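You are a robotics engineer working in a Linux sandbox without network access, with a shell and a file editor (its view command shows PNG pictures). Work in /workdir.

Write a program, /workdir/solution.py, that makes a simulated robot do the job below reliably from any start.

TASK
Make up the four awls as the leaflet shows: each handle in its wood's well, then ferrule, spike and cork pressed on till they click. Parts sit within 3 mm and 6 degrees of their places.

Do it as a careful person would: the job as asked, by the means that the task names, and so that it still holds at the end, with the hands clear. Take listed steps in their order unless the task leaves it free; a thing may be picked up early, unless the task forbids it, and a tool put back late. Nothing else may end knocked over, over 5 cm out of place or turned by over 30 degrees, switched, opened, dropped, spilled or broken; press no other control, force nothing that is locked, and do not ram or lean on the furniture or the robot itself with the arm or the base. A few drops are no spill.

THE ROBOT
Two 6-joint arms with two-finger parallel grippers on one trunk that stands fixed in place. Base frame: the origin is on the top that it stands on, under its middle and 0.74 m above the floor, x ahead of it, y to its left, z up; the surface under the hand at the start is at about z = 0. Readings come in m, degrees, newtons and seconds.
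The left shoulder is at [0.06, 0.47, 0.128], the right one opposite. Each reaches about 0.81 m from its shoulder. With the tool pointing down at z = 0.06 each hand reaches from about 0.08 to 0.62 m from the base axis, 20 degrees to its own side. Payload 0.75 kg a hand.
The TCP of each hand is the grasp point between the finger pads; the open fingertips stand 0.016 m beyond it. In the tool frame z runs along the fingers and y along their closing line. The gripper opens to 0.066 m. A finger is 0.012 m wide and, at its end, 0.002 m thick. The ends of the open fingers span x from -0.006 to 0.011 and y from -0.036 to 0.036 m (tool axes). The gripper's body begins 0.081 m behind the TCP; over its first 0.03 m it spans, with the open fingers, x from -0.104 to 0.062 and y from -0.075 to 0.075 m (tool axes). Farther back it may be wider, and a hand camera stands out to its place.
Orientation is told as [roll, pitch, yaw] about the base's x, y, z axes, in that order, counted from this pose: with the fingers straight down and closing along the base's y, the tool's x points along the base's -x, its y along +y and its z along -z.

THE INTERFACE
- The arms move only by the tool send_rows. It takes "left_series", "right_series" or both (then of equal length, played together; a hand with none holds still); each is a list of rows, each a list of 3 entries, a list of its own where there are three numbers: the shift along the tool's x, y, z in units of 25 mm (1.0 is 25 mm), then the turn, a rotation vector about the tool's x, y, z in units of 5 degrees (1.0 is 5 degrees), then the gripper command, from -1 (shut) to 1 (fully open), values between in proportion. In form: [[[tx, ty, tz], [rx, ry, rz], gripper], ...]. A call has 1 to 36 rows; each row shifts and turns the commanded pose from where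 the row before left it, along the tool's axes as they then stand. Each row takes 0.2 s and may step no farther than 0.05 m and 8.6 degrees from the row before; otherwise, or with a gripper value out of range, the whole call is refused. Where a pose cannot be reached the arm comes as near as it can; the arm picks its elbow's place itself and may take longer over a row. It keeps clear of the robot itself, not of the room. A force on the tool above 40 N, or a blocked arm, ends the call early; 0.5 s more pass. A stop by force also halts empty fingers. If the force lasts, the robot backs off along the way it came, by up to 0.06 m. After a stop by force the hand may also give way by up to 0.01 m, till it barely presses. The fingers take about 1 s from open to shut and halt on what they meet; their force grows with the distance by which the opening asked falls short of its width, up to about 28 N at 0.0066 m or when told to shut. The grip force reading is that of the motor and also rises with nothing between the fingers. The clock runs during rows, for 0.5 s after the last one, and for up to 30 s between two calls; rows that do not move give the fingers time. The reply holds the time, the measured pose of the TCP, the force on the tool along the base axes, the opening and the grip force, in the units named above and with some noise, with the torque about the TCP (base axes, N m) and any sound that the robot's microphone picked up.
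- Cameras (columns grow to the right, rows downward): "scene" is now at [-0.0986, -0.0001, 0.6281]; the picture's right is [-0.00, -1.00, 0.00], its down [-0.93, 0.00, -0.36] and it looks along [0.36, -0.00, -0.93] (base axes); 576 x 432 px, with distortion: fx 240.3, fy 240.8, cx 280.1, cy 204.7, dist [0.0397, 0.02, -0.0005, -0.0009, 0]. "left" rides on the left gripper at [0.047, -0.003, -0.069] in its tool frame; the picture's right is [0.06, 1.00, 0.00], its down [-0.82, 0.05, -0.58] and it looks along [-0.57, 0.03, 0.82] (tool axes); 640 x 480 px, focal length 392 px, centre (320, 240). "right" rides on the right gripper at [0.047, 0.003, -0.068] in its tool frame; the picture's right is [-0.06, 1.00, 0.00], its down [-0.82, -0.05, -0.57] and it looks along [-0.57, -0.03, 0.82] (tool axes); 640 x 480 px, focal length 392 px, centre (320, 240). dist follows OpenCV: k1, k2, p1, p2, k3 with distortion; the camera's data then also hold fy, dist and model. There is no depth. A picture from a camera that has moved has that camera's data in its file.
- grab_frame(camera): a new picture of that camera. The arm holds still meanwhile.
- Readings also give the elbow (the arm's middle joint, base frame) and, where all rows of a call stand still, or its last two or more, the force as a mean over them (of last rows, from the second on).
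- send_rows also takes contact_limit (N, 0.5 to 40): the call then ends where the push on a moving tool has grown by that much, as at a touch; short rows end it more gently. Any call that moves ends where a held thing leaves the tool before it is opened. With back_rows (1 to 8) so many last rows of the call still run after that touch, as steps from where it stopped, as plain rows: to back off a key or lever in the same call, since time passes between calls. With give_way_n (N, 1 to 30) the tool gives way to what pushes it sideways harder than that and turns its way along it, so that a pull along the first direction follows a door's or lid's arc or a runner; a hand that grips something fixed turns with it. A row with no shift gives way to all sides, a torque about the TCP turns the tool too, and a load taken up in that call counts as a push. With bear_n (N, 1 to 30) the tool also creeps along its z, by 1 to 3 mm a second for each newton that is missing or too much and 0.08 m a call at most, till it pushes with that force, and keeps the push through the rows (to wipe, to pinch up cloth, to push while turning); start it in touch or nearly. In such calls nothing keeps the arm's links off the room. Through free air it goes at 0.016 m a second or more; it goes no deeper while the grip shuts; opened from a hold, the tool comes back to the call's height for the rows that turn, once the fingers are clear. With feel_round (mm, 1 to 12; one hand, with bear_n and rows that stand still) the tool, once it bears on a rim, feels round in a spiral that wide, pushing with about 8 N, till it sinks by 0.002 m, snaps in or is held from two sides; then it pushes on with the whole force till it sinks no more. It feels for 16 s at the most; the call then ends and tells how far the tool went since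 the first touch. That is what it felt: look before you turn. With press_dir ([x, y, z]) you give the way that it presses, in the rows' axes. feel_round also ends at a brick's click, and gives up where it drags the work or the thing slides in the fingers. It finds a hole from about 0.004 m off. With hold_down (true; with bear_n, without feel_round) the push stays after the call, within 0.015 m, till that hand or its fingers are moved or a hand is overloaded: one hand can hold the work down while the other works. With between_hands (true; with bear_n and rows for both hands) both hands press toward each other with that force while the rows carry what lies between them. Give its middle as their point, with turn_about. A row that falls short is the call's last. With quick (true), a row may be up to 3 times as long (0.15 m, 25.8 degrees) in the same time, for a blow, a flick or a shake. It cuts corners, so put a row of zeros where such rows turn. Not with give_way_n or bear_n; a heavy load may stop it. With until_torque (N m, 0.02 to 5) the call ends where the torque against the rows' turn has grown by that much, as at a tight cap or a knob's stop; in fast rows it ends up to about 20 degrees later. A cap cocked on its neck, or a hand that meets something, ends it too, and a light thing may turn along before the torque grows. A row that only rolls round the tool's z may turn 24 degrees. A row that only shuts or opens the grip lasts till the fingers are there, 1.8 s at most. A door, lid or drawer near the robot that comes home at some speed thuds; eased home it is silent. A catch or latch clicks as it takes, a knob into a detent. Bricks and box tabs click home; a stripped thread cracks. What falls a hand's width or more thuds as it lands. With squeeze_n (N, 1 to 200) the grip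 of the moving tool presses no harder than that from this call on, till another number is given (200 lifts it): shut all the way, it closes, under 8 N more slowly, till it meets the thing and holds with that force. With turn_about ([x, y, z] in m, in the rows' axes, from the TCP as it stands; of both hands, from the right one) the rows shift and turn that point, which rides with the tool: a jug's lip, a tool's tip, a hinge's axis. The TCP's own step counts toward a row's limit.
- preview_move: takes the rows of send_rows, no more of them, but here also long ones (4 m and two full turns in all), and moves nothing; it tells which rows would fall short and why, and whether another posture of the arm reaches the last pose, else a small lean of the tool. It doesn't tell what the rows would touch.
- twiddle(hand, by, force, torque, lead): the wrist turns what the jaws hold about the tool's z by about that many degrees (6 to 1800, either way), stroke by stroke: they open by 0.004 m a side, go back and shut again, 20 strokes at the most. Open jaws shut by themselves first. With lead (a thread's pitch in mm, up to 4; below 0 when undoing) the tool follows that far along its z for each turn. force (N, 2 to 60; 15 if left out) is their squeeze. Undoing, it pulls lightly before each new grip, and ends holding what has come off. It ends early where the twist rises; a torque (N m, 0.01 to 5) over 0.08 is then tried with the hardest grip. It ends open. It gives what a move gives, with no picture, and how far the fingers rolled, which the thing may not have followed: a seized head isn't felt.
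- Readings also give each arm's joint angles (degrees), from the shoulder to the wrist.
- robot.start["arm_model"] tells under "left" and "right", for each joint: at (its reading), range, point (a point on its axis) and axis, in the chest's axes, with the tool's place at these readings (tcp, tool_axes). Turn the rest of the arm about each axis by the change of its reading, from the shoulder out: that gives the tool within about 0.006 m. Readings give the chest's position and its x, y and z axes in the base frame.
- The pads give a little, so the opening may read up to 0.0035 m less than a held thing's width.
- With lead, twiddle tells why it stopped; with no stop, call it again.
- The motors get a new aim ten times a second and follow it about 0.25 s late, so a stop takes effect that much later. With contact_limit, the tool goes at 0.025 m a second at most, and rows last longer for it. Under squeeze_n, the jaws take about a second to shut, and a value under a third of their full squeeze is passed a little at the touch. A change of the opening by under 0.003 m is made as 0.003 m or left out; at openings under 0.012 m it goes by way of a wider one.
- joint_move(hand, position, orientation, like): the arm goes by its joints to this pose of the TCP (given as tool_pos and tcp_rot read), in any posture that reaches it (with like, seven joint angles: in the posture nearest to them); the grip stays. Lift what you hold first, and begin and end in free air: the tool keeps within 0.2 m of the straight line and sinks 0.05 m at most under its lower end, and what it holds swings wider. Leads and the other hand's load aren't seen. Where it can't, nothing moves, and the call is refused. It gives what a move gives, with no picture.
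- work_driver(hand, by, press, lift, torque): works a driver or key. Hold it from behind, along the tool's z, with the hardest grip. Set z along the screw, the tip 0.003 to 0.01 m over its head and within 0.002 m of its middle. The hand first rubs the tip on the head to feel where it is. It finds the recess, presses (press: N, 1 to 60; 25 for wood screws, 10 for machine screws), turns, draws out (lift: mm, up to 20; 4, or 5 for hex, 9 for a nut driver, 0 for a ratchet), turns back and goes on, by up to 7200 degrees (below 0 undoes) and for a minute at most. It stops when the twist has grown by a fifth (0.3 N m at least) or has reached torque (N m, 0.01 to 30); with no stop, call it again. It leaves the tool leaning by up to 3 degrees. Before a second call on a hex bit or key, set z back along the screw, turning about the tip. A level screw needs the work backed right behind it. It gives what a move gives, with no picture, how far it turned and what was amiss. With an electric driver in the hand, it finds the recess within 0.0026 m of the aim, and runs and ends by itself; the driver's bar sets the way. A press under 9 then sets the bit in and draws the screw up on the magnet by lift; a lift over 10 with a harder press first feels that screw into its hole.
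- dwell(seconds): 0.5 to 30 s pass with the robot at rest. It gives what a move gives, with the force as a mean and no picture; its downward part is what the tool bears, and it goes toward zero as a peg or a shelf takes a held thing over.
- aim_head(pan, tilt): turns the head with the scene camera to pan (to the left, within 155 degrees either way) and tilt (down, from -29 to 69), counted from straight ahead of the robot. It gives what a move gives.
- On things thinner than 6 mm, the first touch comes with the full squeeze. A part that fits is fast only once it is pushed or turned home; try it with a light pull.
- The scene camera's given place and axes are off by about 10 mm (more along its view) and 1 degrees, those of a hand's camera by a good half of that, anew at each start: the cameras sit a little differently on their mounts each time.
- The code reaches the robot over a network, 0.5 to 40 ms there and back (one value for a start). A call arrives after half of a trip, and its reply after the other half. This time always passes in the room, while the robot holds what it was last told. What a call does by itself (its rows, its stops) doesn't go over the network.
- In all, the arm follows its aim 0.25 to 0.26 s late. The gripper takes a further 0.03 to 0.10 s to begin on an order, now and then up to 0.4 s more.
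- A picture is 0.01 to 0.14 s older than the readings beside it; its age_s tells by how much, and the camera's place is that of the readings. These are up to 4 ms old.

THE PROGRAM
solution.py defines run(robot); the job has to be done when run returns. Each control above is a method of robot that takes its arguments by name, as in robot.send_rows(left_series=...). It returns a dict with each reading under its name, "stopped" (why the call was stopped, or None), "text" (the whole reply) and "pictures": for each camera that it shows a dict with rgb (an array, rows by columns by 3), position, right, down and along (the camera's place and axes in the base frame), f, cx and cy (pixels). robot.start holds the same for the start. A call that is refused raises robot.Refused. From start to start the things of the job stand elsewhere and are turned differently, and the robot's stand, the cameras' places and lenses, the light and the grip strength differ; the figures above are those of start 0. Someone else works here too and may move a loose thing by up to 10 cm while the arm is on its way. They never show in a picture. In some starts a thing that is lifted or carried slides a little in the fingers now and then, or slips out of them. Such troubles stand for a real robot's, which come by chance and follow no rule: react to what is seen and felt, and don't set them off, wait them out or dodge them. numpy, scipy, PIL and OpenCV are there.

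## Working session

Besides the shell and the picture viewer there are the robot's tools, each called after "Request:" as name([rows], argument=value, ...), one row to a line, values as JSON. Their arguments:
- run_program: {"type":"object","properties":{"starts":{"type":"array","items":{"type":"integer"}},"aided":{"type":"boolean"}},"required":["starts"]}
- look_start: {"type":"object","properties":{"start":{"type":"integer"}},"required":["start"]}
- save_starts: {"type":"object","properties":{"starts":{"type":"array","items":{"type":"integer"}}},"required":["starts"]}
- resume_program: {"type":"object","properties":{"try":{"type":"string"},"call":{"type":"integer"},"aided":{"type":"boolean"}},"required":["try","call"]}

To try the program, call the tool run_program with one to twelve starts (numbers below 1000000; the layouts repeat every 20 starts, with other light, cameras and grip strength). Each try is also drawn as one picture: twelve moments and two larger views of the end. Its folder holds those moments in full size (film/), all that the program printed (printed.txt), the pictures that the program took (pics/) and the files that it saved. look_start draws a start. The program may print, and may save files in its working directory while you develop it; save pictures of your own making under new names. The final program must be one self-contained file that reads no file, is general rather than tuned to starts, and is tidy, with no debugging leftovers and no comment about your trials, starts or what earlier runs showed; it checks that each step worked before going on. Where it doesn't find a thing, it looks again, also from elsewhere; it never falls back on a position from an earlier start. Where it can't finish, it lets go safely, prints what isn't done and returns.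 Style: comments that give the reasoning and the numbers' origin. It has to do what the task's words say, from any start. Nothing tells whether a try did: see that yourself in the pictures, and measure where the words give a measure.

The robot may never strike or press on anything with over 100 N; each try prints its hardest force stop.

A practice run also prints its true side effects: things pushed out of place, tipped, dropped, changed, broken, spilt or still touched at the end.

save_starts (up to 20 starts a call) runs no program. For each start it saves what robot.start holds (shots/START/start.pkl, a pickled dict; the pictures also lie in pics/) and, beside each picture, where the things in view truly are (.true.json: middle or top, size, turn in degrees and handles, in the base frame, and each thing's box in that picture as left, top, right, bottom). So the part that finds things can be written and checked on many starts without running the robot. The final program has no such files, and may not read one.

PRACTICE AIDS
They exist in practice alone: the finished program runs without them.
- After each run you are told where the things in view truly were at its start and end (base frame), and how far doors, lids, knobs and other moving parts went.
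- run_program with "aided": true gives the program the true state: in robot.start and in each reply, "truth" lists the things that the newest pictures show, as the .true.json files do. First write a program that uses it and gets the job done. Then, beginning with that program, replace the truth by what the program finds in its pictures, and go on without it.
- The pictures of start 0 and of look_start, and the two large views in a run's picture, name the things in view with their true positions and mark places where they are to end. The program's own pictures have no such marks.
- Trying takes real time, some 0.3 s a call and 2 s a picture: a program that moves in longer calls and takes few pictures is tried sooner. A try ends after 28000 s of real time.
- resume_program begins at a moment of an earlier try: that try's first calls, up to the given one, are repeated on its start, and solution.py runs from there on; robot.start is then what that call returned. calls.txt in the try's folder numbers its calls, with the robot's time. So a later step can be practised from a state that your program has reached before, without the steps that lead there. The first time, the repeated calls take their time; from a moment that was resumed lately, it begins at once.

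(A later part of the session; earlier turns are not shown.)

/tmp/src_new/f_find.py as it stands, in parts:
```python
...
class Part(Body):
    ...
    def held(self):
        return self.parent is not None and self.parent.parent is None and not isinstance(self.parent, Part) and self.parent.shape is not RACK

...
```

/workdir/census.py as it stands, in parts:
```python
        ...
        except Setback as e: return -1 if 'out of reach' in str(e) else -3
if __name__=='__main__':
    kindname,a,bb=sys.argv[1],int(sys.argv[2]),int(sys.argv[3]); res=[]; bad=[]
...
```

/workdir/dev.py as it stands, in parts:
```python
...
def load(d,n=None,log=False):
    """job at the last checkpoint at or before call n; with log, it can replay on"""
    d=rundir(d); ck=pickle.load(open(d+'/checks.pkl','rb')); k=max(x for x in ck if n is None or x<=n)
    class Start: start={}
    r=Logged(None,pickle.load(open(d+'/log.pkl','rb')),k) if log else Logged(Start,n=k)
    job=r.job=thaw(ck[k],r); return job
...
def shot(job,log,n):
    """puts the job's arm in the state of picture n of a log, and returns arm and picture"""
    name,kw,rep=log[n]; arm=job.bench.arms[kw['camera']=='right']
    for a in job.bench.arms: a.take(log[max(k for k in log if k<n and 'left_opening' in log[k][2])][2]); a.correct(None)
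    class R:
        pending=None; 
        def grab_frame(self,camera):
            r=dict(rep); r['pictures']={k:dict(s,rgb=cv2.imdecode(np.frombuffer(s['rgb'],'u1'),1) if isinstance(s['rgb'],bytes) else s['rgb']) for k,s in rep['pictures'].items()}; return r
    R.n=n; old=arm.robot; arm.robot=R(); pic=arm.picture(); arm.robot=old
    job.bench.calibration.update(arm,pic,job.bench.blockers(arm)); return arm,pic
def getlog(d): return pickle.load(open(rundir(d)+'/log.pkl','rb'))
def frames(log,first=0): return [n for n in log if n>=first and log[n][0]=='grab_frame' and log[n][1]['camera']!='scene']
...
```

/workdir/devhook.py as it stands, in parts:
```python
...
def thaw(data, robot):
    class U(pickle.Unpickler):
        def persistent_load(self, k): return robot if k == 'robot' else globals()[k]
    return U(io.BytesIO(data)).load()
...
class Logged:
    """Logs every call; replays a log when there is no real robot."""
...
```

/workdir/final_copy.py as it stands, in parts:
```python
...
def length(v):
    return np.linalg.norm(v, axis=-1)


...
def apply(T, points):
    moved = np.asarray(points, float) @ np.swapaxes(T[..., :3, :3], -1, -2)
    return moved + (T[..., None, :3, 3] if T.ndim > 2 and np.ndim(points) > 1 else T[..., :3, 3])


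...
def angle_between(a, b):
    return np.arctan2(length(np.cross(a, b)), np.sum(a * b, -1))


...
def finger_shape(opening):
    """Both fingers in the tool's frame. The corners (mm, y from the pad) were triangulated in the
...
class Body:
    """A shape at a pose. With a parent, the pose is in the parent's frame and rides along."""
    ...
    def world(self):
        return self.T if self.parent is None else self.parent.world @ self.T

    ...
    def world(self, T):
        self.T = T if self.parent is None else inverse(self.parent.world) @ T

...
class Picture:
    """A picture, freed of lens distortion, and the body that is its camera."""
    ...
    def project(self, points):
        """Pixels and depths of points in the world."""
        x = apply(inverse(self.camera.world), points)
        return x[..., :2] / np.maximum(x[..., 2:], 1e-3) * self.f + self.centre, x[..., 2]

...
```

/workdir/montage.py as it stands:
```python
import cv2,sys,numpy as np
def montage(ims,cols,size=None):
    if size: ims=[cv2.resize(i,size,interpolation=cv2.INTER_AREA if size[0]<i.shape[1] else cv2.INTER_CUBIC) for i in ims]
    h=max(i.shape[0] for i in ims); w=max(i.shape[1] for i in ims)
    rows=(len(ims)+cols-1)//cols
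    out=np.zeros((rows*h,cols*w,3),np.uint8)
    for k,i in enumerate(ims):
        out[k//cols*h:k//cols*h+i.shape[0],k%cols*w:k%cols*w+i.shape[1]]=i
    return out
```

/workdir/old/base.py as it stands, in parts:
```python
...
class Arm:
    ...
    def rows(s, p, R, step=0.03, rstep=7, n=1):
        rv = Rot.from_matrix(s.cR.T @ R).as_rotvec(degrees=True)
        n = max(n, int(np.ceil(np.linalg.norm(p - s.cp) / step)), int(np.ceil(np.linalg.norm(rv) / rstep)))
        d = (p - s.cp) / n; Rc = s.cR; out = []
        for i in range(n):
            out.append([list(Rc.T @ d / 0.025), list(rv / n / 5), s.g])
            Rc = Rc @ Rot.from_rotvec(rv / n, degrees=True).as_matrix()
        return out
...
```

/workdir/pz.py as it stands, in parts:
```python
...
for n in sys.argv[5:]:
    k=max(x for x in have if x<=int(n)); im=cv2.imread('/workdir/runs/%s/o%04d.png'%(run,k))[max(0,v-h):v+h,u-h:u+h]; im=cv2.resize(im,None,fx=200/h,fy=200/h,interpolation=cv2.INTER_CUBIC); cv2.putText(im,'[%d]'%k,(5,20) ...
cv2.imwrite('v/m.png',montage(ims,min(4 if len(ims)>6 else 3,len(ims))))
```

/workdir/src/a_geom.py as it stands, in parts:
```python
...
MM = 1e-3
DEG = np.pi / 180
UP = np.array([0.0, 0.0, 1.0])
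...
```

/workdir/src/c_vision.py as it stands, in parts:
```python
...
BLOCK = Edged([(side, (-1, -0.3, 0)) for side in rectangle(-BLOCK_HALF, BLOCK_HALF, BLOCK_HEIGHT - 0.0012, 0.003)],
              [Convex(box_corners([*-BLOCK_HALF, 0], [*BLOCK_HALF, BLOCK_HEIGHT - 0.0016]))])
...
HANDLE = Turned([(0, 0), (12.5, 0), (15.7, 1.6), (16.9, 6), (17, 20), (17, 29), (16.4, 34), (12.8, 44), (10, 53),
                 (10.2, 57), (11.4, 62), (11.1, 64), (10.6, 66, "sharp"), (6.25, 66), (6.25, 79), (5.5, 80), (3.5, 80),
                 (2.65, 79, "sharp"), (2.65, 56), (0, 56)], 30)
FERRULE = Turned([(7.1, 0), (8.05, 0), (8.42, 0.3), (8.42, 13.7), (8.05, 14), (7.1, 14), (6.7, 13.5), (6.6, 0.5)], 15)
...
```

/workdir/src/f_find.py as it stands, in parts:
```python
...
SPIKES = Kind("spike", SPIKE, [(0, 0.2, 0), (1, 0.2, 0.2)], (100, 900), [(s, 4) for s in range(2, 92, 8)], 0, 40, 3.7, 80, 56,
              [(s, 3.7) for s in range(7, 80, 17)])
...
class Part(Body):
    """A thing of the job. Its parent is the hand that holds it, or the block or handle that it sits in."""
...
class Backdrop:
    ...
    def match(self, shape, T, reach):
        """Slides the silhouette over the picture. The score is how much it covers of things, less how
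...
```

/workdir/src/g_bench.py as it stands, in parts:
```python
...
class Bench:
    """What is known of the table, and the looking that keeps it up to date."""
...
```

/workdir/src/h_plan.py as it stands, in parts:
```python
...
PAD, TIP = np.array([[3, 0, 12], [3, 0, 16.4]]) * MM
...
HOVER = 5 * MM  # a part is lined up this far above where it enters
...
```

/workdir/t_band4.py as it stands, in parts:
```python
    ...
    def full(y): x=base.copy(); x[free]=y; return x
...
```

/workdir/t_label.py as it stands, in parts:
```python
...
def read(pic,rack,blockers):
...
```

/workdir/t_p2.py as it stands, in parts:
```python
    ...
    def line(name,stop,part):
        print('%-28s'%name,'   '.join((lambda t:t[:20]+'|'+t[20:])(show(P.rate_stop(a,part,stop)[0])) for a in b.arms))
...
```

View /workdir/v/m.png

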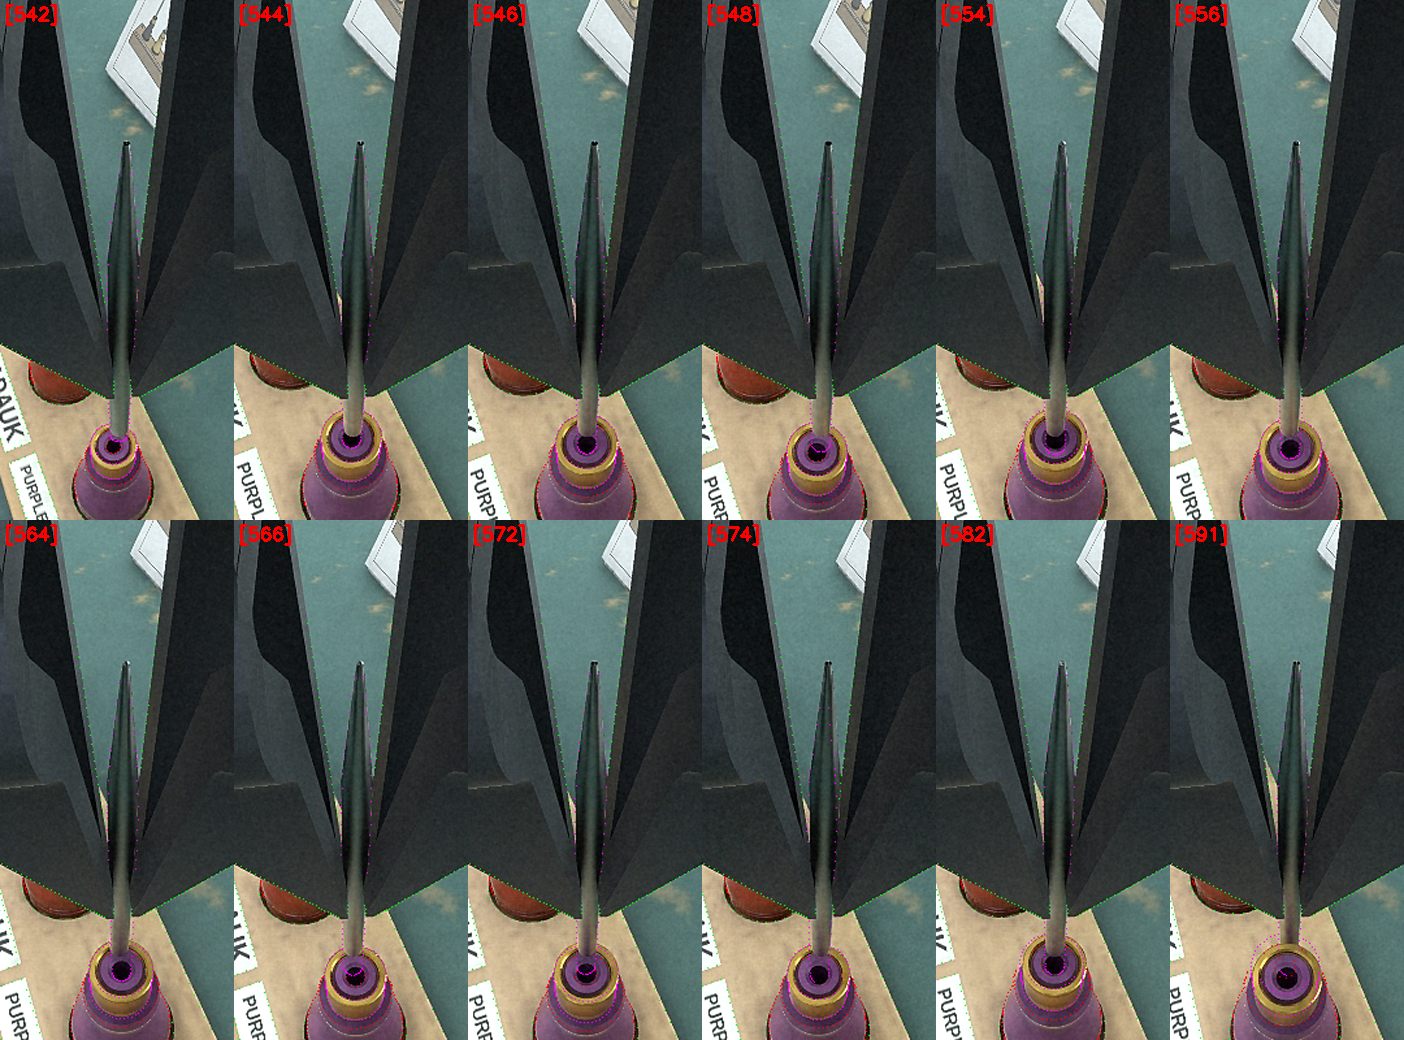

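```bash
cd /workdir && cat src/c_vision.py
```

```text
# ---------------------------------------------------------------- shapes

def segment(a, b, count, lo=0.05, hi=0.95):
    """Points along a line, and its direction at each."""
    a, b = np.array(a, float), np.array(b, float)
    return a + np.linspace(lo, hi, count)[:, None] * (b - a), np.tile(unit(b - a), (count, 1))


def circle(centre, radius, count):
    a = (np.arange(count) + 0.5) * 2 * np.pi / count
    return centre + radius * np.c_[np.cos(a), np.sin(a), 0 * a], np.c_[-np.sin(a), np.cos(a), 0 * a]


class Convex:
    """A convex solid that can hide things and be run into."""

    def __init__(self, corners):
        self.corners = np.asarray(corners, float)
        self.planes = np.unique(ConvexHull(corners).equations.round(7), axis=0)

    def distance(self, points):
        """Exact before a face, too small off an edge, and so on the safe side."""
        return (self.planes[:, :3] @ points.reshape(-1, 3).T + self.planes[:, 3:]).max(0).reshape(points.shape[:-1])

    def hides(self, eye, points):
        start = self.planes[:, :3] @ eye + self.planes[:, 3]
        rate = (points - eye) @ self.planes[:, :3].T
        t = -start / np.where(np.abs(rate) < 1e-12, 1e-12, rate)
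        enter = np.where(rate < 0, t, 0).max(1)
        return np.maximum(enter, 0) < np.minimum(np.where(rate >= 0, t, 1).min(1), 0.995)


class Turned:
    """A part that is round about its z. The profile lists (radius, z) in mm from the middle of
    the foot outward, up and back in; a third entry marks a sharp edge that shows as a line."""

    def __init__(self, profile, trust):
        self.profile, self.trust = np.array([p[:2] for p in profile]) * MM, trust
        self.sharp = [i for i, p in enumerate(profile) if len(p) > 2]
        self.radius, self.height = self.profile.max(0)
        step = np.roll(self.profile, -1, 0) - self.profile
        self.normals = unit(np.c_[step[:, 1], -step[:, 0]])
        # Edge points lie closer on a thin part's ends, and wider apart along a long flank, so that both have a say.
        self.spacing = np.clip(self.radius / 8, 0.4 * MM, 1.3 * MM)
        at, normal = [], []
        for i, side in enumerate(length(step)):
            if self.normals[i, 0] > 0.05:
                count = max(1, round(side / max(self.spacing, self.height / self.radius * 0.08 * MM)))
                at += [self.profile[i] + step[i] * (k + 0.5) / count for k in range(count)]
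                normal += [self.normals[i]] * count
        self.flank, self.flank_normals = np.array(at), np.array(normal)
        rings = np.array([circle([0, 0, z], r, 14)[0] for r, z in self.profile])
        self.pieces = [np.vstack(rings[i:i + 2]) for i in np.flatnonzero(self.normals[:, 0] > 0.05)]
        # The section as a picture, 0.1 mm a cell, for testing lines of sight.
        self.section = np.zeros((int(self.height * 1e4) + 4, int(self.radius * 1e4) + 4), np.uint8)
        cv2.fillPoly(self.section, [np.round(self.profile * 1e4 + [0, 1]).astype(np.int32)], 1)
        self.section = cv2.erode(self.section, np.ones((3, 3), np.uint8))

    def lowest(self, T):
        """The height of its lowest point at this pose."""
        return T[2, 3] + (self.profile @ [-length(T[:2, 2]), T[2, 2]]).min()

    def outline(self, eye):
        """Edge points as seen from the eye: places, normals of their planes of sight (outward),
        and the colour step expected across them (none: anything may lie behind)."""
        reach, bearing = np.hypot(eye[0], eye[1]), np.arctan2(eye[1], eye[0])
        (r, z), (nr, nz) = self.flank.T, self.flank_normals.T
        cos = (r - nz * (eye[2] - z) / nr) / reach
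        points, normals, plain = [], [], []
        for side in (1, -1):
            a = bearing + side * np.arccos(np.clip(cos, -1, 1))
            points.append(np.c_[r * np.cos(a), r * np.sin(a), z][np.abs(cos) < 1])
            normals.append(np.c_[nr * np.cos(a), nr * np.sin(a), nz][np.abs(cos) < 1])
            plain += [True] * len(points[-1])
        for i, (r, z) in enumerate(self.profile):
            if r < 0.5 * MM:
                continue
            ring, along = circle([0, 0, z], r, max(12, int(2 * np.pi * r / self.spacing)))
            faces = [np.c_[ring[:, :2] / r * n[0], np.full(len(ring), n[1])] for n in self.normals[[i - 1, i]]]
            seen = [((eye - ring) * n).sum(1) > 0 for n in faces]
            keep = seen[0] | seen[1] if i in self.sharp else seen[0] ^ seen[1]
            normal = unit(np.cross(ring - eye, along))
            normal *= np.sign((normal * (faces[0] + faces[1])).sum(1))[:, None]
            points.append(ring[keep])
            normals.append(normal[keep])
            plain += [i not in self.sharp] * keep.sum()
        points, normals = np.vstack(points), np.vstack(normals)
        # A rounded edge does not show against the same part behind it.
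        keep = ~self.hides(eye, eye + (points + 0.15 * MM * normals - eye) * np.where(plain, 1.5, 1)[:, None])
        return points[keep], normals[keep], np.zeros((keep.sum(), 3))

    def hides(self, eye, points):
        ray = points - eye
        flat = (ray[:, :2] ** 2).sum(1) + 1e-12
        nearest = -(ray[:, :2] @ eye[:2]) / flat
        half = np.sqrt(np.maximum(self.radius ** 2 - eye[:2] @ eye[:2] + nearest ** 2 * flat, 0) / flat)
        ends = np.sort((np.array([0, self.height]) - eye[2]) / (ray[:, 2:] + 1e-12), axis=1)
        lo = np.maximum(np.maximum(nearest - half, ends[:, 0]), 0)
        hi = np.minimum(np.minimum(nearest + half, ends[:, 1]), 0.996)
        near = np.flatnonzero(hi > lo)
        t = lo[near, None] + (hi - lo)[near, None] * np.linspace(0, 1, 40)
        x = eye + t[..., None] * ray[near, None]
        row = np.clip(np.round(x[..., 2] * 1e4 + 1).astype(int), 0, self.section.shape[0] - 1)
        col = np.clip(np.round(np.hypot(x[..., 0], x[..., 1]) * 1e4).astype(int), 0, self.section.shape[1] - 1)
        hidden = np.zeros(len(points), bool)
        hidden[near] = self.section[row, col].any(1)
        return hidden


class Compound:
    """A shape made of convex solids."""

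    def __init__(self, solids):
        self.solids, self.pieces = solids, [solid.corners for solid in solids]

    def hides(self, eye, points):
        return np.any([solid.hides(eye, points) for solid in self.solids], axis=0)


class Edged(Compound):
    """A shape with fixed edges. Each runs so that, seen from outside, the colour step given with
    it (red, green, blue) is met on crossing it from left to right."""

    trust = 50

    def __init__(self, edges, solids):
        super().__init__(solids)
        self.points, self.along = (np.vstack([e[0][k] for e in edges]) for k in (0, 1))
        self.steps = np.vstack([np.tile(unit(np.array(e[1], float)), (len(e[0][0]), 1)) for e in edges])

    def outline(self, eye):
        return self.points, unit(np.cross(self.points - eye, self.along)), self.steps


def box_corners(lo, hi):
    return np.array([[x, y, z] for x in (lo[0], hi[0]) for y in (lo[1], hi[1]) for z in (lo[2], hi[2])])


def rectangle(lo, hi, z, spacing):
    corners = [(lo[0], lo[1], z), (hi[0], lo[1], z), (hi[0], hi[1], z), (lo[0], hi[1], z)]
    return [segment(a, b, max(3, int(np.linalg.norm(np.subtract(a, b)) / spacing)), 0.08, 0.92)
            for a, b in zip(corners, corners[1:] + corners[:1])]


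# The rack, measured in pictures. Its origin is on its top, in the middle of the row of wells; x
# points away from the labels.
RACK_HEIGHT = 0.0322
RACK_LO, RACK_HI = np.array([-0.046, -0.1446]), np.array([0.0295, 0.1446])
WELLS = np.array([[0, y, 0] for y in (0.096, 0.032, -0.032, -0.096)])
LABEL_AT, LABEL_HALF = np.array([-0.034, 0]), np.array([0.00653, 0.02903])


def rack_shape():
    edges = [(side, (-1, -0.3, 0)) for side in rectangle(RACK_LO, RACK_HI, 0, 0.005)[:3]]
    for well in WELLS:
        middle = well[:2] + LABEL_AT
        edges += [(side, (0, -0.3, -1)) for side in rectangle(middle - LABEL_HALF, middle + LABEL_HALF, 0.0002, 0.003)]
        edges.append((circle(well, 0.01875, 32), (1, 1, 0.5)))
    return Edged(edges, [Convex(box_corners([*RACK_LO, -RACK_HEIGHT], [*RACK_HI, -0.0005]))])


def finger_shape(opening):
    """Both fingers in the tool's frame. The corners (mm, y from the pad) were triangulated in the
    hand cameras' pictures: the fingers meet at their tips and spread behind them."""
    near, far, outer = (9.0, 0.04, 16.1), (-0.9, -0.11, 15.8), (9.0, 1.57, 16.1)
    far_back, outer_back = (-18.1, 4.74, -31.0), (15.8, 16.5, -18.0)
    tip = [near, far, outer, (-0.9, 1.6, 15.8), (-25, 6.7, -50), (-25, 28, -50), (22.2, 6.7, -50), (22.2, 30.5, -50)]
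    root = box_corners((-27, 8, -81), (24, 45, -42))
    edges, solids = [], []
    for side in (1, -1):
        def place(p):
            return ((np.array(p) + [-1.0, 0, 0.4]) * MM + [0, opening / 2, 0]) * [1, side, 1]
        for a, b, count, lo, hi in ((near, far, 10, 0.1, 0.9), (far, far_back, 30, 0.03, 1), (outer_back, outer, 30, 0, 0.97)):
            points, along = segment(place(a), place(b), count, lo, hi)
            edges.append(((points, along * side), (1, 1, 1)))
        solids += [Convex(place(tip)), Convex(place(root))]
    return Edged(edges, solids)


RACK = rack_shape()
LABELS = Compound([Convex(box_corners([*LABEL_AT - LABEL_HALF, 0], [*LABEL_AT + LABEL_HALF, 0.001]) + well) for well in WELLS])

# The loose block that the spikes stand in, and the leaflet's folded card, measured like the rack.
# The block's origin is under its middle; the leaflet's is in the middle of its front foot.
BLOCK_HALF, BLOCK_HEIGHT = np.array([0.025, 0.08]), 0.028
BLOCK_HOLES = np.array([[0, y, 0.006] for y in (0.06, 0.02, -0.02, -0.06)])
BLOCK = Edged([(side, (-1, -0.3, 0)) for side in rectangle(-BLOCK_HALF, BLOCK_HALF, BLOCK_HEIGHT - 0.0012, 0.003)],
              [Convex(box_corners([*-BLOCK_HALF, 0], [*BLOCK_HALF, BLOCK_HEIGHT - 0.0016]))])
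LEAFLET = Edged([(segment(a, b, count), (-1, 0, 0)) for a, b, count in (((0.02, 0.2, 0.062), (0, 0.2, 0.007), 20),
                                                                        ((0, 0.2, 0.007), (0, -0.2, 0.007), 50),
                                                                        ((0, -0.2, 0.007), (0.02, -0.2, 0.062), 20))],
                [Convex([(x, y, z) for x, z in ((-0.006, 0), (0.0965, 0.28), (0.2, 0)) for y in (-0.22, 0.22)])])
# The window behind the leaflet, and the neighbours' leaflets to either side. The origin is under the
# leaflet's front foot, in line with the rack.
WALLS = Compound([Convex(box_corners(*ends)) for ends in (((0.21, -1, -0.1), (0.6, 1, 1)), ((-0.1, 0.7, 0), (0.3, 1, 0.3)),
                                                          ((-0.1, -1, 0), (0.3, -0.7, 0.3)))])

# The parts' profiles were fitted to their outlines in close pictures. Gloss shifts the edges of metal, so those count less.
HANDLE = Turned([(0, 0), (12.5, 0), (15.7, 1.6), (16.9, 6), (17, 20), (17, 29), (16.4, 34), (12.8, 44), (10, 53),
                 (10.2, 57), (11.4, 62), (11.1, 64), (10.6, 66, "sharp"), (6.25, 66), (6.25, 79), (5.5, 80), (3.5, 80),
                 (2.65, 79, "sharp"), (2.65, 56), (0, 56)], 30)
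FERRULE = Turned([(7.1, 0), (8.05, 0), (8.42, 0.3), (8.42, 13.7), (8.05, 14), (7.1, 14), (6.7, 13.5), (6.6, 0.5)], 15)
SPIKE = Turned([(0, 0), (2, 0), (2.46, 0.5), (2.46, 66), (1.9, 78), (0.4, 92), (0, 92)], 10)
CORK = Turned([(0, 15), (2.7, 15), (2.7, 1.2), (3.8, 0, "sharp"), (8.1, 0, "sharp"), (8.7, 1.2), (7.5, 22.8), (6.9, 24, "sharp"),
               (0, 24)], 15)


# ---------------------------------------------------------------- pictures and fitting

class Body:
    """A shape at a pose. With a parent, the pose is in the parent's frame and rides along."""

    def __init__(self, shape, T, parent=None):
        self.shape, self.T, self.parent = shape, T, parent
        self.covariance = None  # of its twist, after the last fit

    @property
    def world(self):
        return self.T if self.parent is None else self.parent.world @ self.T

    @world.setter
    def world(self, T):
        self.T = T if self.parent is None else inverse(self.parent.world) @ T

    def rides_on(self, other):
        return self is other or (self.parent is not None and self.parent.rides_on(other))

    def hides(self, eye, points):
        back = inverse(self.world)
        return self.shape.hides(apply(back, eye), apply(back, points))


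def camera_pose(shot):
    return pose(shot["position"], nearest_rotation(np.transpose([shot["right"], shot["down"], shot["along"]])))


class Picture:
    """A picture, freed of lens distortion, and the body that is its camera."""

    def __init__(self, shot, camera):
        self.camera, self.f = camera, shot["f"]
        self.centre = np.array([shot["cx"], shot["cy"]]) - 0.5  # pixel middles have whole numbers
        rgb = np.ascontiguousarray(shot["rgb"])
        if "dist" in shot:
            lens, plain = (np.array([[self.f, 0, self.centre[0]], [0, fy, self.centre[1]], [0, 0, 1]])
                           for fy in (shot["fy"], self.f))
            rgb = cv2.undistort(rgb, lens, np.asarray(shot["dist"], float), None, plain)
        self.rgb = rgb.astype(np.float32)
        self.size = np.array(rgb.shape[1::-1])

    @property
    def eye(self):
        return self.camera.world[:3, 3]

    def project(self, points):
        """Pixels and depths of points in the world."""
        x = apply(inverse(self.camera.world), points)
        return x[..., :2] / np.maximum(x[..., 2:], 1e-3) * self.f + self.centre, x[..., 2]

    def rays(self, pixels):
        xy = (np.asarray(pixels, float) - self.centre) / self.f
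        return np.concatenate([xy, np.ones_like(xy[..., :1])], -1) @ self.camera.world[:3, :3].T

    def on_level(self, pixels, z):
        rays = self.rays(pixels)
        return self.eye + rays * (z - self.eye[2]) / rays[..., 2:]

    def inside(self, pixels, border=4):
        return ((pixels > border) & (pixels < self.size - 1 - border)).all(-1)

    def sample(self, pixels, image=None):
        pixels = pixels.astype(np.float32)
        return cv2.remap(self.rgb if image is None else image, pixels[..., 0], pixels[..., 1],
                         cv2.INTER_LINEAR, borderMode=cv2.BORDER_REPLICATE)

    def silhouette(self, shape, T, corner, size):
        """A mask of the shape at this pose, in a window of the picture."""
        mask = np.zeros(size[::-1], np.uint8)
        for piece in shape.pieces:
            pixels = np.round((self.project(apply(T, piece))[0] - corner) * 16).astype(np.int32)
            cv2.fillConvexPoly(mask, cv2.convexHull(pixels), 1, shift=4)
        return mask

    def outline(self, body, blockers):
        """The body's edge points in view: world places, pixels, normals in the picture, the pixels
        that each moves along its normal for a shift in the world, and the colour steps."""
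        T = body.world
        points, normals, steps = body.shape.outline(apply(inverse(T), self.eye))
        points, normals = apply(T, points), normals @ T[:3, :3].T
        pixels, depth = self.project(points)
        keep = self.inside(pixels) & (depth > 0.02)
        for other in blockers:
            if other is not body and keep.any():
                # An edge within 2 pixels of something nearer is as good as hidden.
                aside = normals[keep] * (2 * depth[keep, None] / self.f)
                keep[keep] = ~(other.hides(self.eye, points[keep] + aside) | other.hides(self.eye, points[keep] - aside))
        flat = (normals @ self.camera.world[:3, :3])[:, :2]
        gain = normals * (self.f / (np.maximum(depth, 1e-3) * (np.linalg.norm(flat, axis=1) + 1e-9)))[:, None]
        return points[keep], pixels[keep], unit(flat)[keep], gain[keep], steps[keep]

    def edges(self, pixels, normals, steps, reach):
        """How far along each normal the edge lies, and its contrast against the local brightness."""
        s = np.arange(-2 * round(reach) - 5, 2 * round(reach) + 6) / 2
        line = pixels[:, None] + s[:, None] * normals[:, None]
        along = np.c_[-normals[:, 1], normals[:, 0]][:, None]
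        cut = sum(self.sample(line + k * along) for k in (-1, 0, 1)) / 3
        slope = 2 * gaussian_filter1d(cut, 1.4, axis=1, order=1)
        known = steps.any(1)[:, None]
        rise = np.where(known, np.einsum("nkc,nc->nk", slope, steps), np.linalg.norm(slope, axis=2))
        contrast = rise / (gaussian_filter1d(cut.mean(2), 4, axis=1) + 20)
        peak = (rise[:, 4:-4] >= rise[:, 3:-5]) & (rise[:, 4:-4] > rise[:, 5:-3])
        # Beyond a clear contrast, nearness counts for more than strength.
        merit = np.where(peak, np.tanh(contrast[:, 4:-4] / 0.12), 0) * np.exp(-0.5 * (s[4:-4] / (0.8 * reach)) ** 2)
        k, i = merit.argmax(1) + 4, np.arange(len(pixels))
        a, b, c = rise[i, k - 1], rise[i, k], rise[i, k + 1]
        offset = s[k] + 0.5 * np.clip(0.5 * (a - c) / np.minimum(a - 2 * b + c, -1e-6), -1, 1)
        return offset, np.where(merit.max(1) > 0, contrast[i, k], 0)

    def gradients(self, blur):
        smooth = np.log(cv2.GaussianBlur(self.rgb, (0, 0), blur) + 20)
        return np.stack([cv2.Sobel(smooth, cv2.CV_32F, *d) / 8 for d in ((1, 0), (0, 1))], 2) * blur

    def search(self, body, blockers, reach, variants=(None,), blur=1.5):
        """Slides the body's outline over the picture, for each of some poses of it. Returns the
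        best score (0 to 1) and the world pose that goes with it."""
        field, kept, best = self.gradients(blur), body.T, (-1.0, body.world)
        stride = max(1, int(blur))
        grid = np.arange(-(int(reach) // stride), int(reach) // stride + 1) * stride
        shifts = np.stack(np.meshgrid(grid, grid), -1).reshape(-1, 2)
        for variant in variants:
            if variant is not None:
                body.world = variant
            points, pixels, normals, _, steps = self.outline(body, blockers)
            if len(points) >= 12:
                pick = np.linspace(0, len(points) - 1, min(len(points), 120)).astype(int)
                at = np.clip(np.round(pixels[pick]).astype(int) + shifts[:, None], 0, self.size - 1)
                slope = field[at[..., 1], at[..., 0]]
                nx, ny = normals[pick].T[:, :, None].astype(np.float32)
                across = slope[..., 0, :] * nx + slope[..., 1, :] * ny
                if steps.any():
                    rise = (across * steps[pick].astype(np.float32)).sum(2)
                else:
                    lengthwise = slope[..., 1, :] * nx - slope[..., 0, :] * ny
                    rise = np.linalg.norm(across, axis=2) - np.linalg.norm(lengthwise, axis=2)
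                score = np.tanh(rise / 0.08).mean(1) * (1 - 0.15 * (shifts ** 2).sum(1) / (reach ** 2 + 1))
                if score.max() > best[0]:
                    middle, depth = self.project(points.mean(0))
                    moved = (self.rays(middle + shifts[score.argmax()]) - self.rays(middle)) * depth
                    best = score.max(), shifted(body.world, moved)
            body.T = kept
        return best


def carry(offset):
    """Turns a twist about one point into the same motion about a point that lies offset from it."""
    A = np.eye(6)
    A[:3, 3:] = np.cross(np.eye(3), offset).T
    return A


def spread(shift, tilt, axes=np.eye(3), pivot=np.zeros(3)):
    """Inverse covariance of a body's twist, from standard deviations (mm, degrees) along these axes
    that hold for a pivot, given as an offset from the body's origin."""
    info = np.zeros((6, 6))
    info[:3, :3] = axes @ np.diag(1 / (np.broadcast_to(shift, 3) * MM) ** 2) @ axes.T
    info[3:, 3:] = axes @ np.diag(1 / (np.broadcast_to(tilt, 3) * DEG) ** 2) @ axes.T
    return carry(pivot).T @ info @ carry(pivot)


# Of an outline's points in view: the share that lie on an edge, their number, and how exactly they lie there (0 to 1).
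Quality = namedtuple("Quality", "share count closeness")


def fit(views, free, blockers, reaches=(6, 4, 3, 2, 2)):
    """Moves bodies until their outlines lie on the edges in the pictures.

    views: (picture, body) pairs. free: (body, expected world pose, inverse covariance) for each
    body that may move, hands included. Returns the quality of each view, and the covariance of all the twists."""
    bodies = [body for body, _, _ in free]
    expected = [T if body.parent is None else inverse(body.parent.world) @ T for body, T, _ in free]
    size = 6 * len(free)
    swell = np.zeros(len(views))  # blur and gloss make an outline look a little fat or thin
    for reach in reaches:
        prior = np.diag(np.r_[np.zeros(size), np.full(len(views), 1 / 0.3 ** 2)])
        pull = np.r_[np.zeros(size), -swell]
        for k, (body, _, info) in enumerate(free):
            prior[6 * k:6 * k + 6, 6 * k:6 * k + 6] = info
            goal = expected[k] if body.parent is None else body.parent.world @ expected[k]
            pull[6 * k:6 * k + 6] = twist_to(body.world, goal)
        rows, misses, weights, quality = [np.zeros((0, len(pull)))], [[]], [[]], []
        for v, (picture, body) in enumerate(views):
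            points, pixels, normals, gain, steps = picture.outline(body, blockers)
            if len(points) < 6:
                quality.append(Quality(0.0, 0, 0.0))
                continue
            miss, contrast = picture.edges(pixels + swell[v] * normals, normals, steps, reach)
            J = np.zeros((len(points), len(pull)))
            J[:, size + v] = 1
            for k, mover in enumerate(bodies):
                sign = int(body.rides_on(mover)) - int(picture.camera.rides_on(mover))
                if sign:
                    J[:, 6 * k:6 * k + 6] = sign * np.c_[gain, np.cross(points - mover.world[:3, 3], gain)]
            found = (contrast > 0.025) & (np.abs(miss) < 1.0)
            quality.append(Quality(found.mean(), len(found), (found * np.exp(-(miss / 0.7) ** 2)).mean()))
            rows.append(J)
            misses.append(miss)
            # Neighbouring points err alike, so a view counts as a limited number of 0.35 pixel each.
            weights.append(np.clip((contrast - 0.015) / 0.05, 0, 1) * min(1, body.shape.trust / len(points)) / 0.35 ** 2)
        J, miss, weight = np.vstack(rows), np.concatenate(misses), np.concatenate(weights)
        step = np.zeros(len(pull))
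        for width in reach * np.array([1.0, 0.6, 0.4, 0.25, 0.25]):
            w = weight / (1 + ((miss - J @ step) / width) ** 2) ** 2
            normal = prior + J.T @ (J * w[:, None])
            step = np.linalg.solve(normal, prior @ pull + J.T @ (w * miss))
        moved = [nudged(body.world, step[6 * k:6 * k + 6]) for k, body in enumerate(bodies)]
        moved = [T if body.parent is None else inverse(body.parent.world) @ T for body, T in zip(bodies, moved)]
        for body, T in zip(bodies, moved):
            body.T = T
        swell += step[size:]
    return quality, np.linalg.inv(normal)[:size, :size]
```

```bash
cd /workdir && ls runs | cut -c1-3 | sort | uniq -c | tail -14 | tr '\n' ' '; cat > /tmp/x.py <<'EOF'
import glob,re,numpy as np
tot=0;ev=[];grips=0
for d in sorted(glob.glob('/workdir/runs/04[0-8]_start*')):
    try: L=open(d+'/printed.txt').read().split('\n')
    except: continue
    kind=None;out=[];prev=''
    for l in L:
        m=re.match(r'\[(\d+)\] grip (\w+)',l)
        if m: kind=m.group(2); grips+=kind=='spike'
        m=re.match(r'\[(\d+)\] held ([\d.]+) \[(.*)\]',l)
        if m and kind=='spike':
            tot+=1; v=np.array(m.group(3).split(),float)
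            if np.linalg.norm(v[:3])>2.5: out.append('%s:%s/%.0f%s'%(m.group(1),m.group(2),v[2],'s' if 'searched' in prev else ''))
        prev=l
    if out: print(d[14:],' '.join(out)[:200])
print(tot,grips)
EOF
./py /tmp/x.py; cat > /tmp/y.py <<'EOF'
from dev import *
log=getlog('046_start88'); n=frames(log,520)[0]; print([t for t in log[n][2]['truth'] if 'steel' in t['name']][:2])
print(HOVER, PAD)
EOF
./py /tmp/y.py
```

```text
      4 035       4 036       6 037       4 038       4 039       8 040      12 041      12 042      12 043       2 044       6 045      12 046       8 047      12 048 040_start19 654:0.70/-11s 656:0.76/-4s 658:0.69/-4s 665:0.88/-18s 1074:0.71/-7s
040_start21 881:0.72/-5s 898:0.77/-8s 928:0.64/-11s 937:0.76/-7s 995:0.78/-3s
040_start25 596:0.49/-13s 612:0.81/-20s 627:0.79/-8s 677:0.86/-6s
040_start34 620:0.58/-13s 629:0.54/-9s 631:0.85/-12s 633:0.81/-11s 673:0.78/-0s 693:0.65/-0s 819:0.64/5s 824:0.79/-10s 894:0.79/-3s
044_start109 443:0.84/-3s
045_start68 1074:0.50/3s 1077:0.69/7s 1079:0.60/-7s
045_start77 732:0.55/-4s 737:0.62/7s
046_start89 433:0.74/-4s
047_start87 688:0.90/-3s
048_start123 546:0.82/-5s 574:0.80/-5s 622:0.76/-6s 632:0.86/-4s 642:0.73/-7s 644:0.65/-8s 646:0.66/-14s 653:0.71/-6s 664:0.66/-9s 684:0.79/-13s
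1407 607
[{'name': 'steel spike', 'centre': [0.318, 0.186, 0.112], 'size': [0.005, 0.005, 0.092], 'yaw': 154.0, 'tilt': 0, 'foot_top_z': [0.066, 0.158]}, {'name': 'steel spike', 'centre': [0.397, -0.187, 0.052], 'size': [0.005, 0.005, 0.092], 'yaw': 110.0, 'tilt': 0, 'foot_top_z': [0.006, 0.098]}]
0.005 [0.00 0.00 0.01]
```

```bash
cd /workdir && cat > /tmp/x.py <<'EOF'
import cv2,numpy as np,sys
from montage import *
run='048_start123'; ims=[]
for n in (544,546,574,622,646,684):
    im=cv2.imread('/workdir/runs/%s/o%04d.png'%(run,n)); c=np.vstack([im[90:230,295:355],im[290:400,295:355]]).copy(); c=cv2.resize(c,None,fx=3.6,fy=3.6,interpolation=cv2.INTER_NEAREST); cv2.putText(c,'[%d]'%n,(5,20),0,0.6,(0,0,255),2); ims.append(c)
cv2.imwrite('v/m.png',montage(ims,6))
EOF
./py /tmp/x.py
```

```text
(no output)
```

View /workdir/v/m.png

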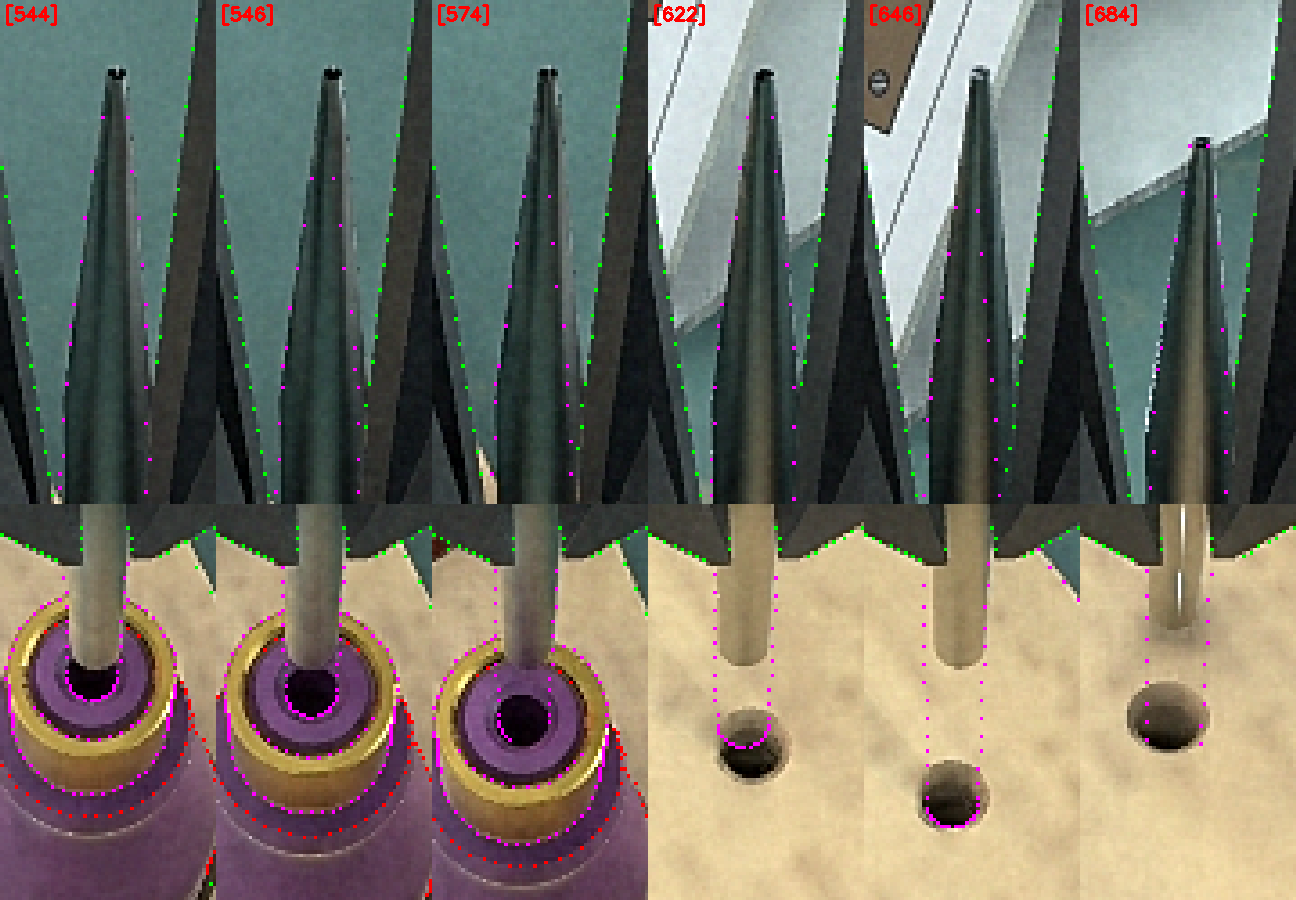

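```bash
cd /workdir && cat > t_hold.py <<'EOF'
from dev import *
import os
def note(*a): pass
out=[]
for d in sorted(glob.glob('/workdir/runs/04[0145678]_start*')+glob.glob('/workdir/runs/042_start*'))[int(sys.argv[1])::2]:
    if not os.path.exists(d+'/log.pkl'): continue
    try:
        ck=pickle.load(open(d+'/checks.pkl','rb')); log=getlog(d); was=False; F=frames(log)
        for k in sorted(ck):
            class Start: start={}
            r=Logged(Start,n=k); job=thaw(ck[k],r)
            arms=[a for a in job.bench.arms if a.held and a.held.kind is SPIKES and not a.held.makeshift]
            if arms and not was:
                arm=arms[0]; part=arm.held; side=arm.side
                op=lambda n: log[max(j for j in log if j<=n and side+'_opening' in log[j][2])][2][side+'_opening']
                a=k
                while a>min(log) and 0.002<op(a-1)<0.005: a-=1
                b=k
                while b<max(log) and 0.002<op(b+1)<0.005: b+=1
                hold=part.hold; pics=[]
                for n in [n for n in F if a<=n<=b and log[n][1]['camera']==side]:
                    arm,pic=shot(job,log,n)
                    truth=[t for t in log[n][2].get('truth') or [] if 'steel' in t['name']]
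                    truth=min(truth,key=lambda t:length(t['centre']-part.middle),default=None)
                    bl=[(b_.shape is BLOCK and 'BLOCK' or b_.shape is HANDLE and 'HANDLE' or 'FERRULE',b_.world) for b_ in job.bench.parts if b_.shape in (BLOCK,HANDLE,FERRULE)]
                    s=dict(log[n][2]['pictures'][side]); s['rgb']=cv2.imencode('.jpg',pic.rgb.astype('u1'),[1,98,cv2.IMWRITE_JPEG_SAMPLING_FACTOR,cv2.IMWRITE_JPEG_SAMPLING_FACTOR_444])[1].tobytes()
                    pics.append(dict(n=n,shot=s,hand=arm.hand.T,cam=arm.camera.T,opening=arm.opening,blockers=bl,truth=truth))
                out.append(dict(run=d[14:],hold=hold,pics=pics))
            was=bool(arms)
    except Exception as e: print(d,repr(e))
pickle.dump(out,open('holds%s.pkl'%sys.argv[1],'wb')); print(len(out),sum(len(h['pics']) for h in out))
EOF
time (./py t_hold.py 0 & ./py t_hold.py 1; wait); ls -la holds*.pkl; df -h /workdir | tail -1
```

```text
150 648
141 717
-rw-r--r-- 1 agent agent  90646616 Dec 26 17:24 holds0.pkl
-rw-r--r-- 1 agent agent 104966169 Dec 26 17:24 holds1.pkl
/dev/vda        252G   33G   49G  40% /
real	0m28.862s
user	0m51.002s
sys	0m2.347s
```

```bash
cd /workdir && cat > t_hold2.py <<'EOF'
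from dev import *
import dev
dev.note=lambda *a: None
H=pickle.load(open('holds0.pkl','rb'))+pickle.load(open('holds1.pkl','rb')); H.sort(key=lambda h:(h['run'],h['pics'][0]['n'] if h['pics'] else 0))
class A: pass
def setup(p,part):
    arm=A(); arm.hand=Body(finger_shape(p['opening']),p['hand']); arm.camera=Body(None,p['cam'],arm.hand); arm.held=part; part.parent=arm.hand
    s=dict(p['shot']); s['rgb']=cv2.imdecode(np.frombuffer(s['rgb'],'u1'),1)
    b=Bench.__new__(Bench); b.parts=[part]; others=[Body(getattr(dev,k),T) for k,T in p['blockers']]
    b.blockers=lambda arm:[arm.hand]+[o for o in others if length(o.T[:2,3]-part.world[:2,3])<(0.1 if o.shape is BLOCK else 0.03)]+[part]
    return b,arm,Picture(s,arm.camera)
def evaluate(f,which=lambda h:True):
    R=[]
    for i,h in enumerate(H):
        if not which(h): continue
        part=Part(SPIKES,h['hold']); part.hold=h['hold']; rows=[]
        for p in h['pics']:
            b,arm,pic=setup(p,part); share=f(b,arm,pic); T=part.world
            px=pic.project(apply(T,np.array([[0,0,0],[0,0,0.092]])))[0]
            t=p['truth']; err=(part.middle-t['centre'])/MM if t and length(part.middle-t['centre'])<0.03 else np.full(3,np.nan)
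            footz=(T[2,3]-t['foot_top_z'][0])/MM if t and np.isfinite(err[0]) else np.nan
            rows.append([i,p['n'],share or 0,*px.ravel(),*err,footz,T[2,3]/MM,angle_between(T[:3,2],UP)/DEG,t['tilt'] if t else np.nan])
        R.append(np.array(rows).reshape(-1,14))
    return R
def report(R,show=True):
    X=np.vstack(R); ok=np.isfinite(X[:,7]); up=ok&(X[:,13]<30)
    jump=np.concatenate([np.abs(np.diff(r[:,4])) for r in R])
    print('pics',len(X),'share',np.percentile(X[:,2],[1,5,50]),'|foot z err|',np.percentile(np.abs(X[up,10]),[50,90,97,99]),'>2.5:',(np.abs(X[up,10])>2.5).sum(),'foot px jumps',np.percentile(jump,[50,90,97]),'>4px',(jump>4).sum())
    for r in R:
        if not len(r): continue
        bad=(np.abs(r[:,10])>2.5)&(r[:,13]<30)
        if show and (bad.any() or np.ptp(r[:,4])>6): print(int(r[0,0]),H[int(r[0,0])]['run'],int(r[0,1]),'footpx',' '.join('%.0f'%x for x in r[:14,4]-r[0,4]),'| zerr',' '.join('%.0f'%x for x in r[:14,10] if np.isfinite(x)))
if __name__=='__main__':
    R=evaluate(Bench.see_held); pickle.dump(R,open('/tmp/R0.pkl','wb')); report(R)
EOF
time ./py t_hold2.py
```

```text
pics 1365 share [0.46 0.55 0.90] |foot z err| [ 0.67  1.68 11.84 23.36] >2.5: 53 foot px jumps [ 0.59  4.03 17.30] >4px 110
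7 040_start19 652 footpx 0 -12 -19 4 -1 0 4 4 4 -0 4 -1 -0 4 | zerr 24
12 040_start21 881 footpx 0 -2 -2 0 0 -38 -38 -36 -35 -36 -36 -39 -35 -36 | zerr -2 -3 -4 -3 -3 -4 -4 -4 -4 -4 -4 -4 -3 -4
17 040_start25 578 footpx 0 0 0 -11 -28 -4 -31 -33 0 0 0 -23 -29 -23 | zerr 20 19 17 23 19 22
33 040_start34 819 footpx 0 -0 -32 -38 -29 -32 -33 -30 -32 -36 -37 -35 -36 -32 | zerr 8 4 -6 -7 -6 -7 -6 -6 -6 -9 -9 -8 -9 -9
57 041_start44 672 footpx 0 -1 -9 -2 0 1 -7 | zerr 2 2 -1 1 1 1 -0
77 041_start50 629 footpx 0 6 -0 | zerr 37 2 2
135 044_start109 430 footpx 0 -1 -1 -1 -1 -10 | zerr 1 1 1 1 1 -1
143 045_start68 1074 footpx 0 -3 -13 -4 -13 -12 | zerr -19 -18 -23 -23 -23 -23
147 045_start69 883 footpx 0 1 0 2 | zerr 3 -3 -2 -1
154 045_start73 793 footpx 0 4 4 3 | zerr 3 -4 -4 -3
155 045_start73 924 footpx 0 -3 -1 -1 | zerr 4 -3 -3 -3
159 045_start77 729 footpx 0 17 12 26 16 10 20 | zerr -21 -22 -14 -21 -24 -20
192 046_start96 510 footpx 0 -5 2 -5 -5 0 | zerr -1 -0 0 -0 0 1
193 046_start96 556 footpx 0 -1 -1 4 -1 5 | zerr -0 -0 -0 -0 -1 0
225 047_start83 684 footpx 0 -1 -1 2 | zerr -1 -2 -3 -1
238 047_start87 683 footpx 0 -1 -12 -11 -11 | zerr 1 1 -2 -1 -1
256 048_start123 539 footpx 0 1 -4 -9 -7 -7 -12 -6 -9 -15 -16 -8 -9 -9 | zerr 
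258 048_start123 777 footpx 0 -3 3 1 9 4 2 | zerr 
279 048_start129 432 footpx 0 6 2 1 3 3 | zerr 
real	0m47.282s
user	0m45.442s
sys	0m1.987s
```

```bash
cd /workdir && cat > /tmp/x.py <<'EOF'
from t_hold2 import *
R=pickle.load(open('/tmp/R0.pkl','rb'))
X=np.vstack([r[:1] for r in R]); print('tip px y',np.percentile(X[:,6],[0,1,5,25,50,75,95,99,100]),'foot',np.percentile(X[:,4],[0,1,5,25,50,75,95,99,100]))
ims=[]
for i,ks in ((12,(0,4,5,8)),(17,(2,3,4,7)),(33,(0,2,3)),(143,(0,2)),(159,(0,1)),(238,(1,2)),(135,(4,5)),(258,(0,4))):
    for k in ks:
        p=H[i]['pics'][k]; im=cv2.imdecode(np.frombuffer(p['shot']['rgb'],'u1'),1)[:,:,::-1].astype('f4'); im=np.clip(im*min(2.5,215/np.percentile(im,95)),0,255).astype('u1').copy(); r=R[i][k]
        for u,v in (r[3:5],r[5:7]):
            if abs(u)<2000 and abs(v)<2000:
                for s in (-1,1): cv2.line(im,(int(u)+s*12,int(round(v))),(int(u)+s*25,int(round(v))),(0,0,255))
        c=im[::-1,::-1][:,260:380].copy(); cv2.putText(c,'%d/%d'%(i,p['n']),(2,15),0,0.5,(0,255,255),1); ims.append(c)
cv2.imwrite('v/m.png',montage(ims,12))
EOF
./py /tmp/x.py
```

```text
tip px y [-202.39 -133.65    3.33  392.29  427.75  450.41  492.12  555.34  614.50] foot [-75.83  -0.98  33.88  73.99 101.69 129.69 220.11 285.72 308.34]
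```

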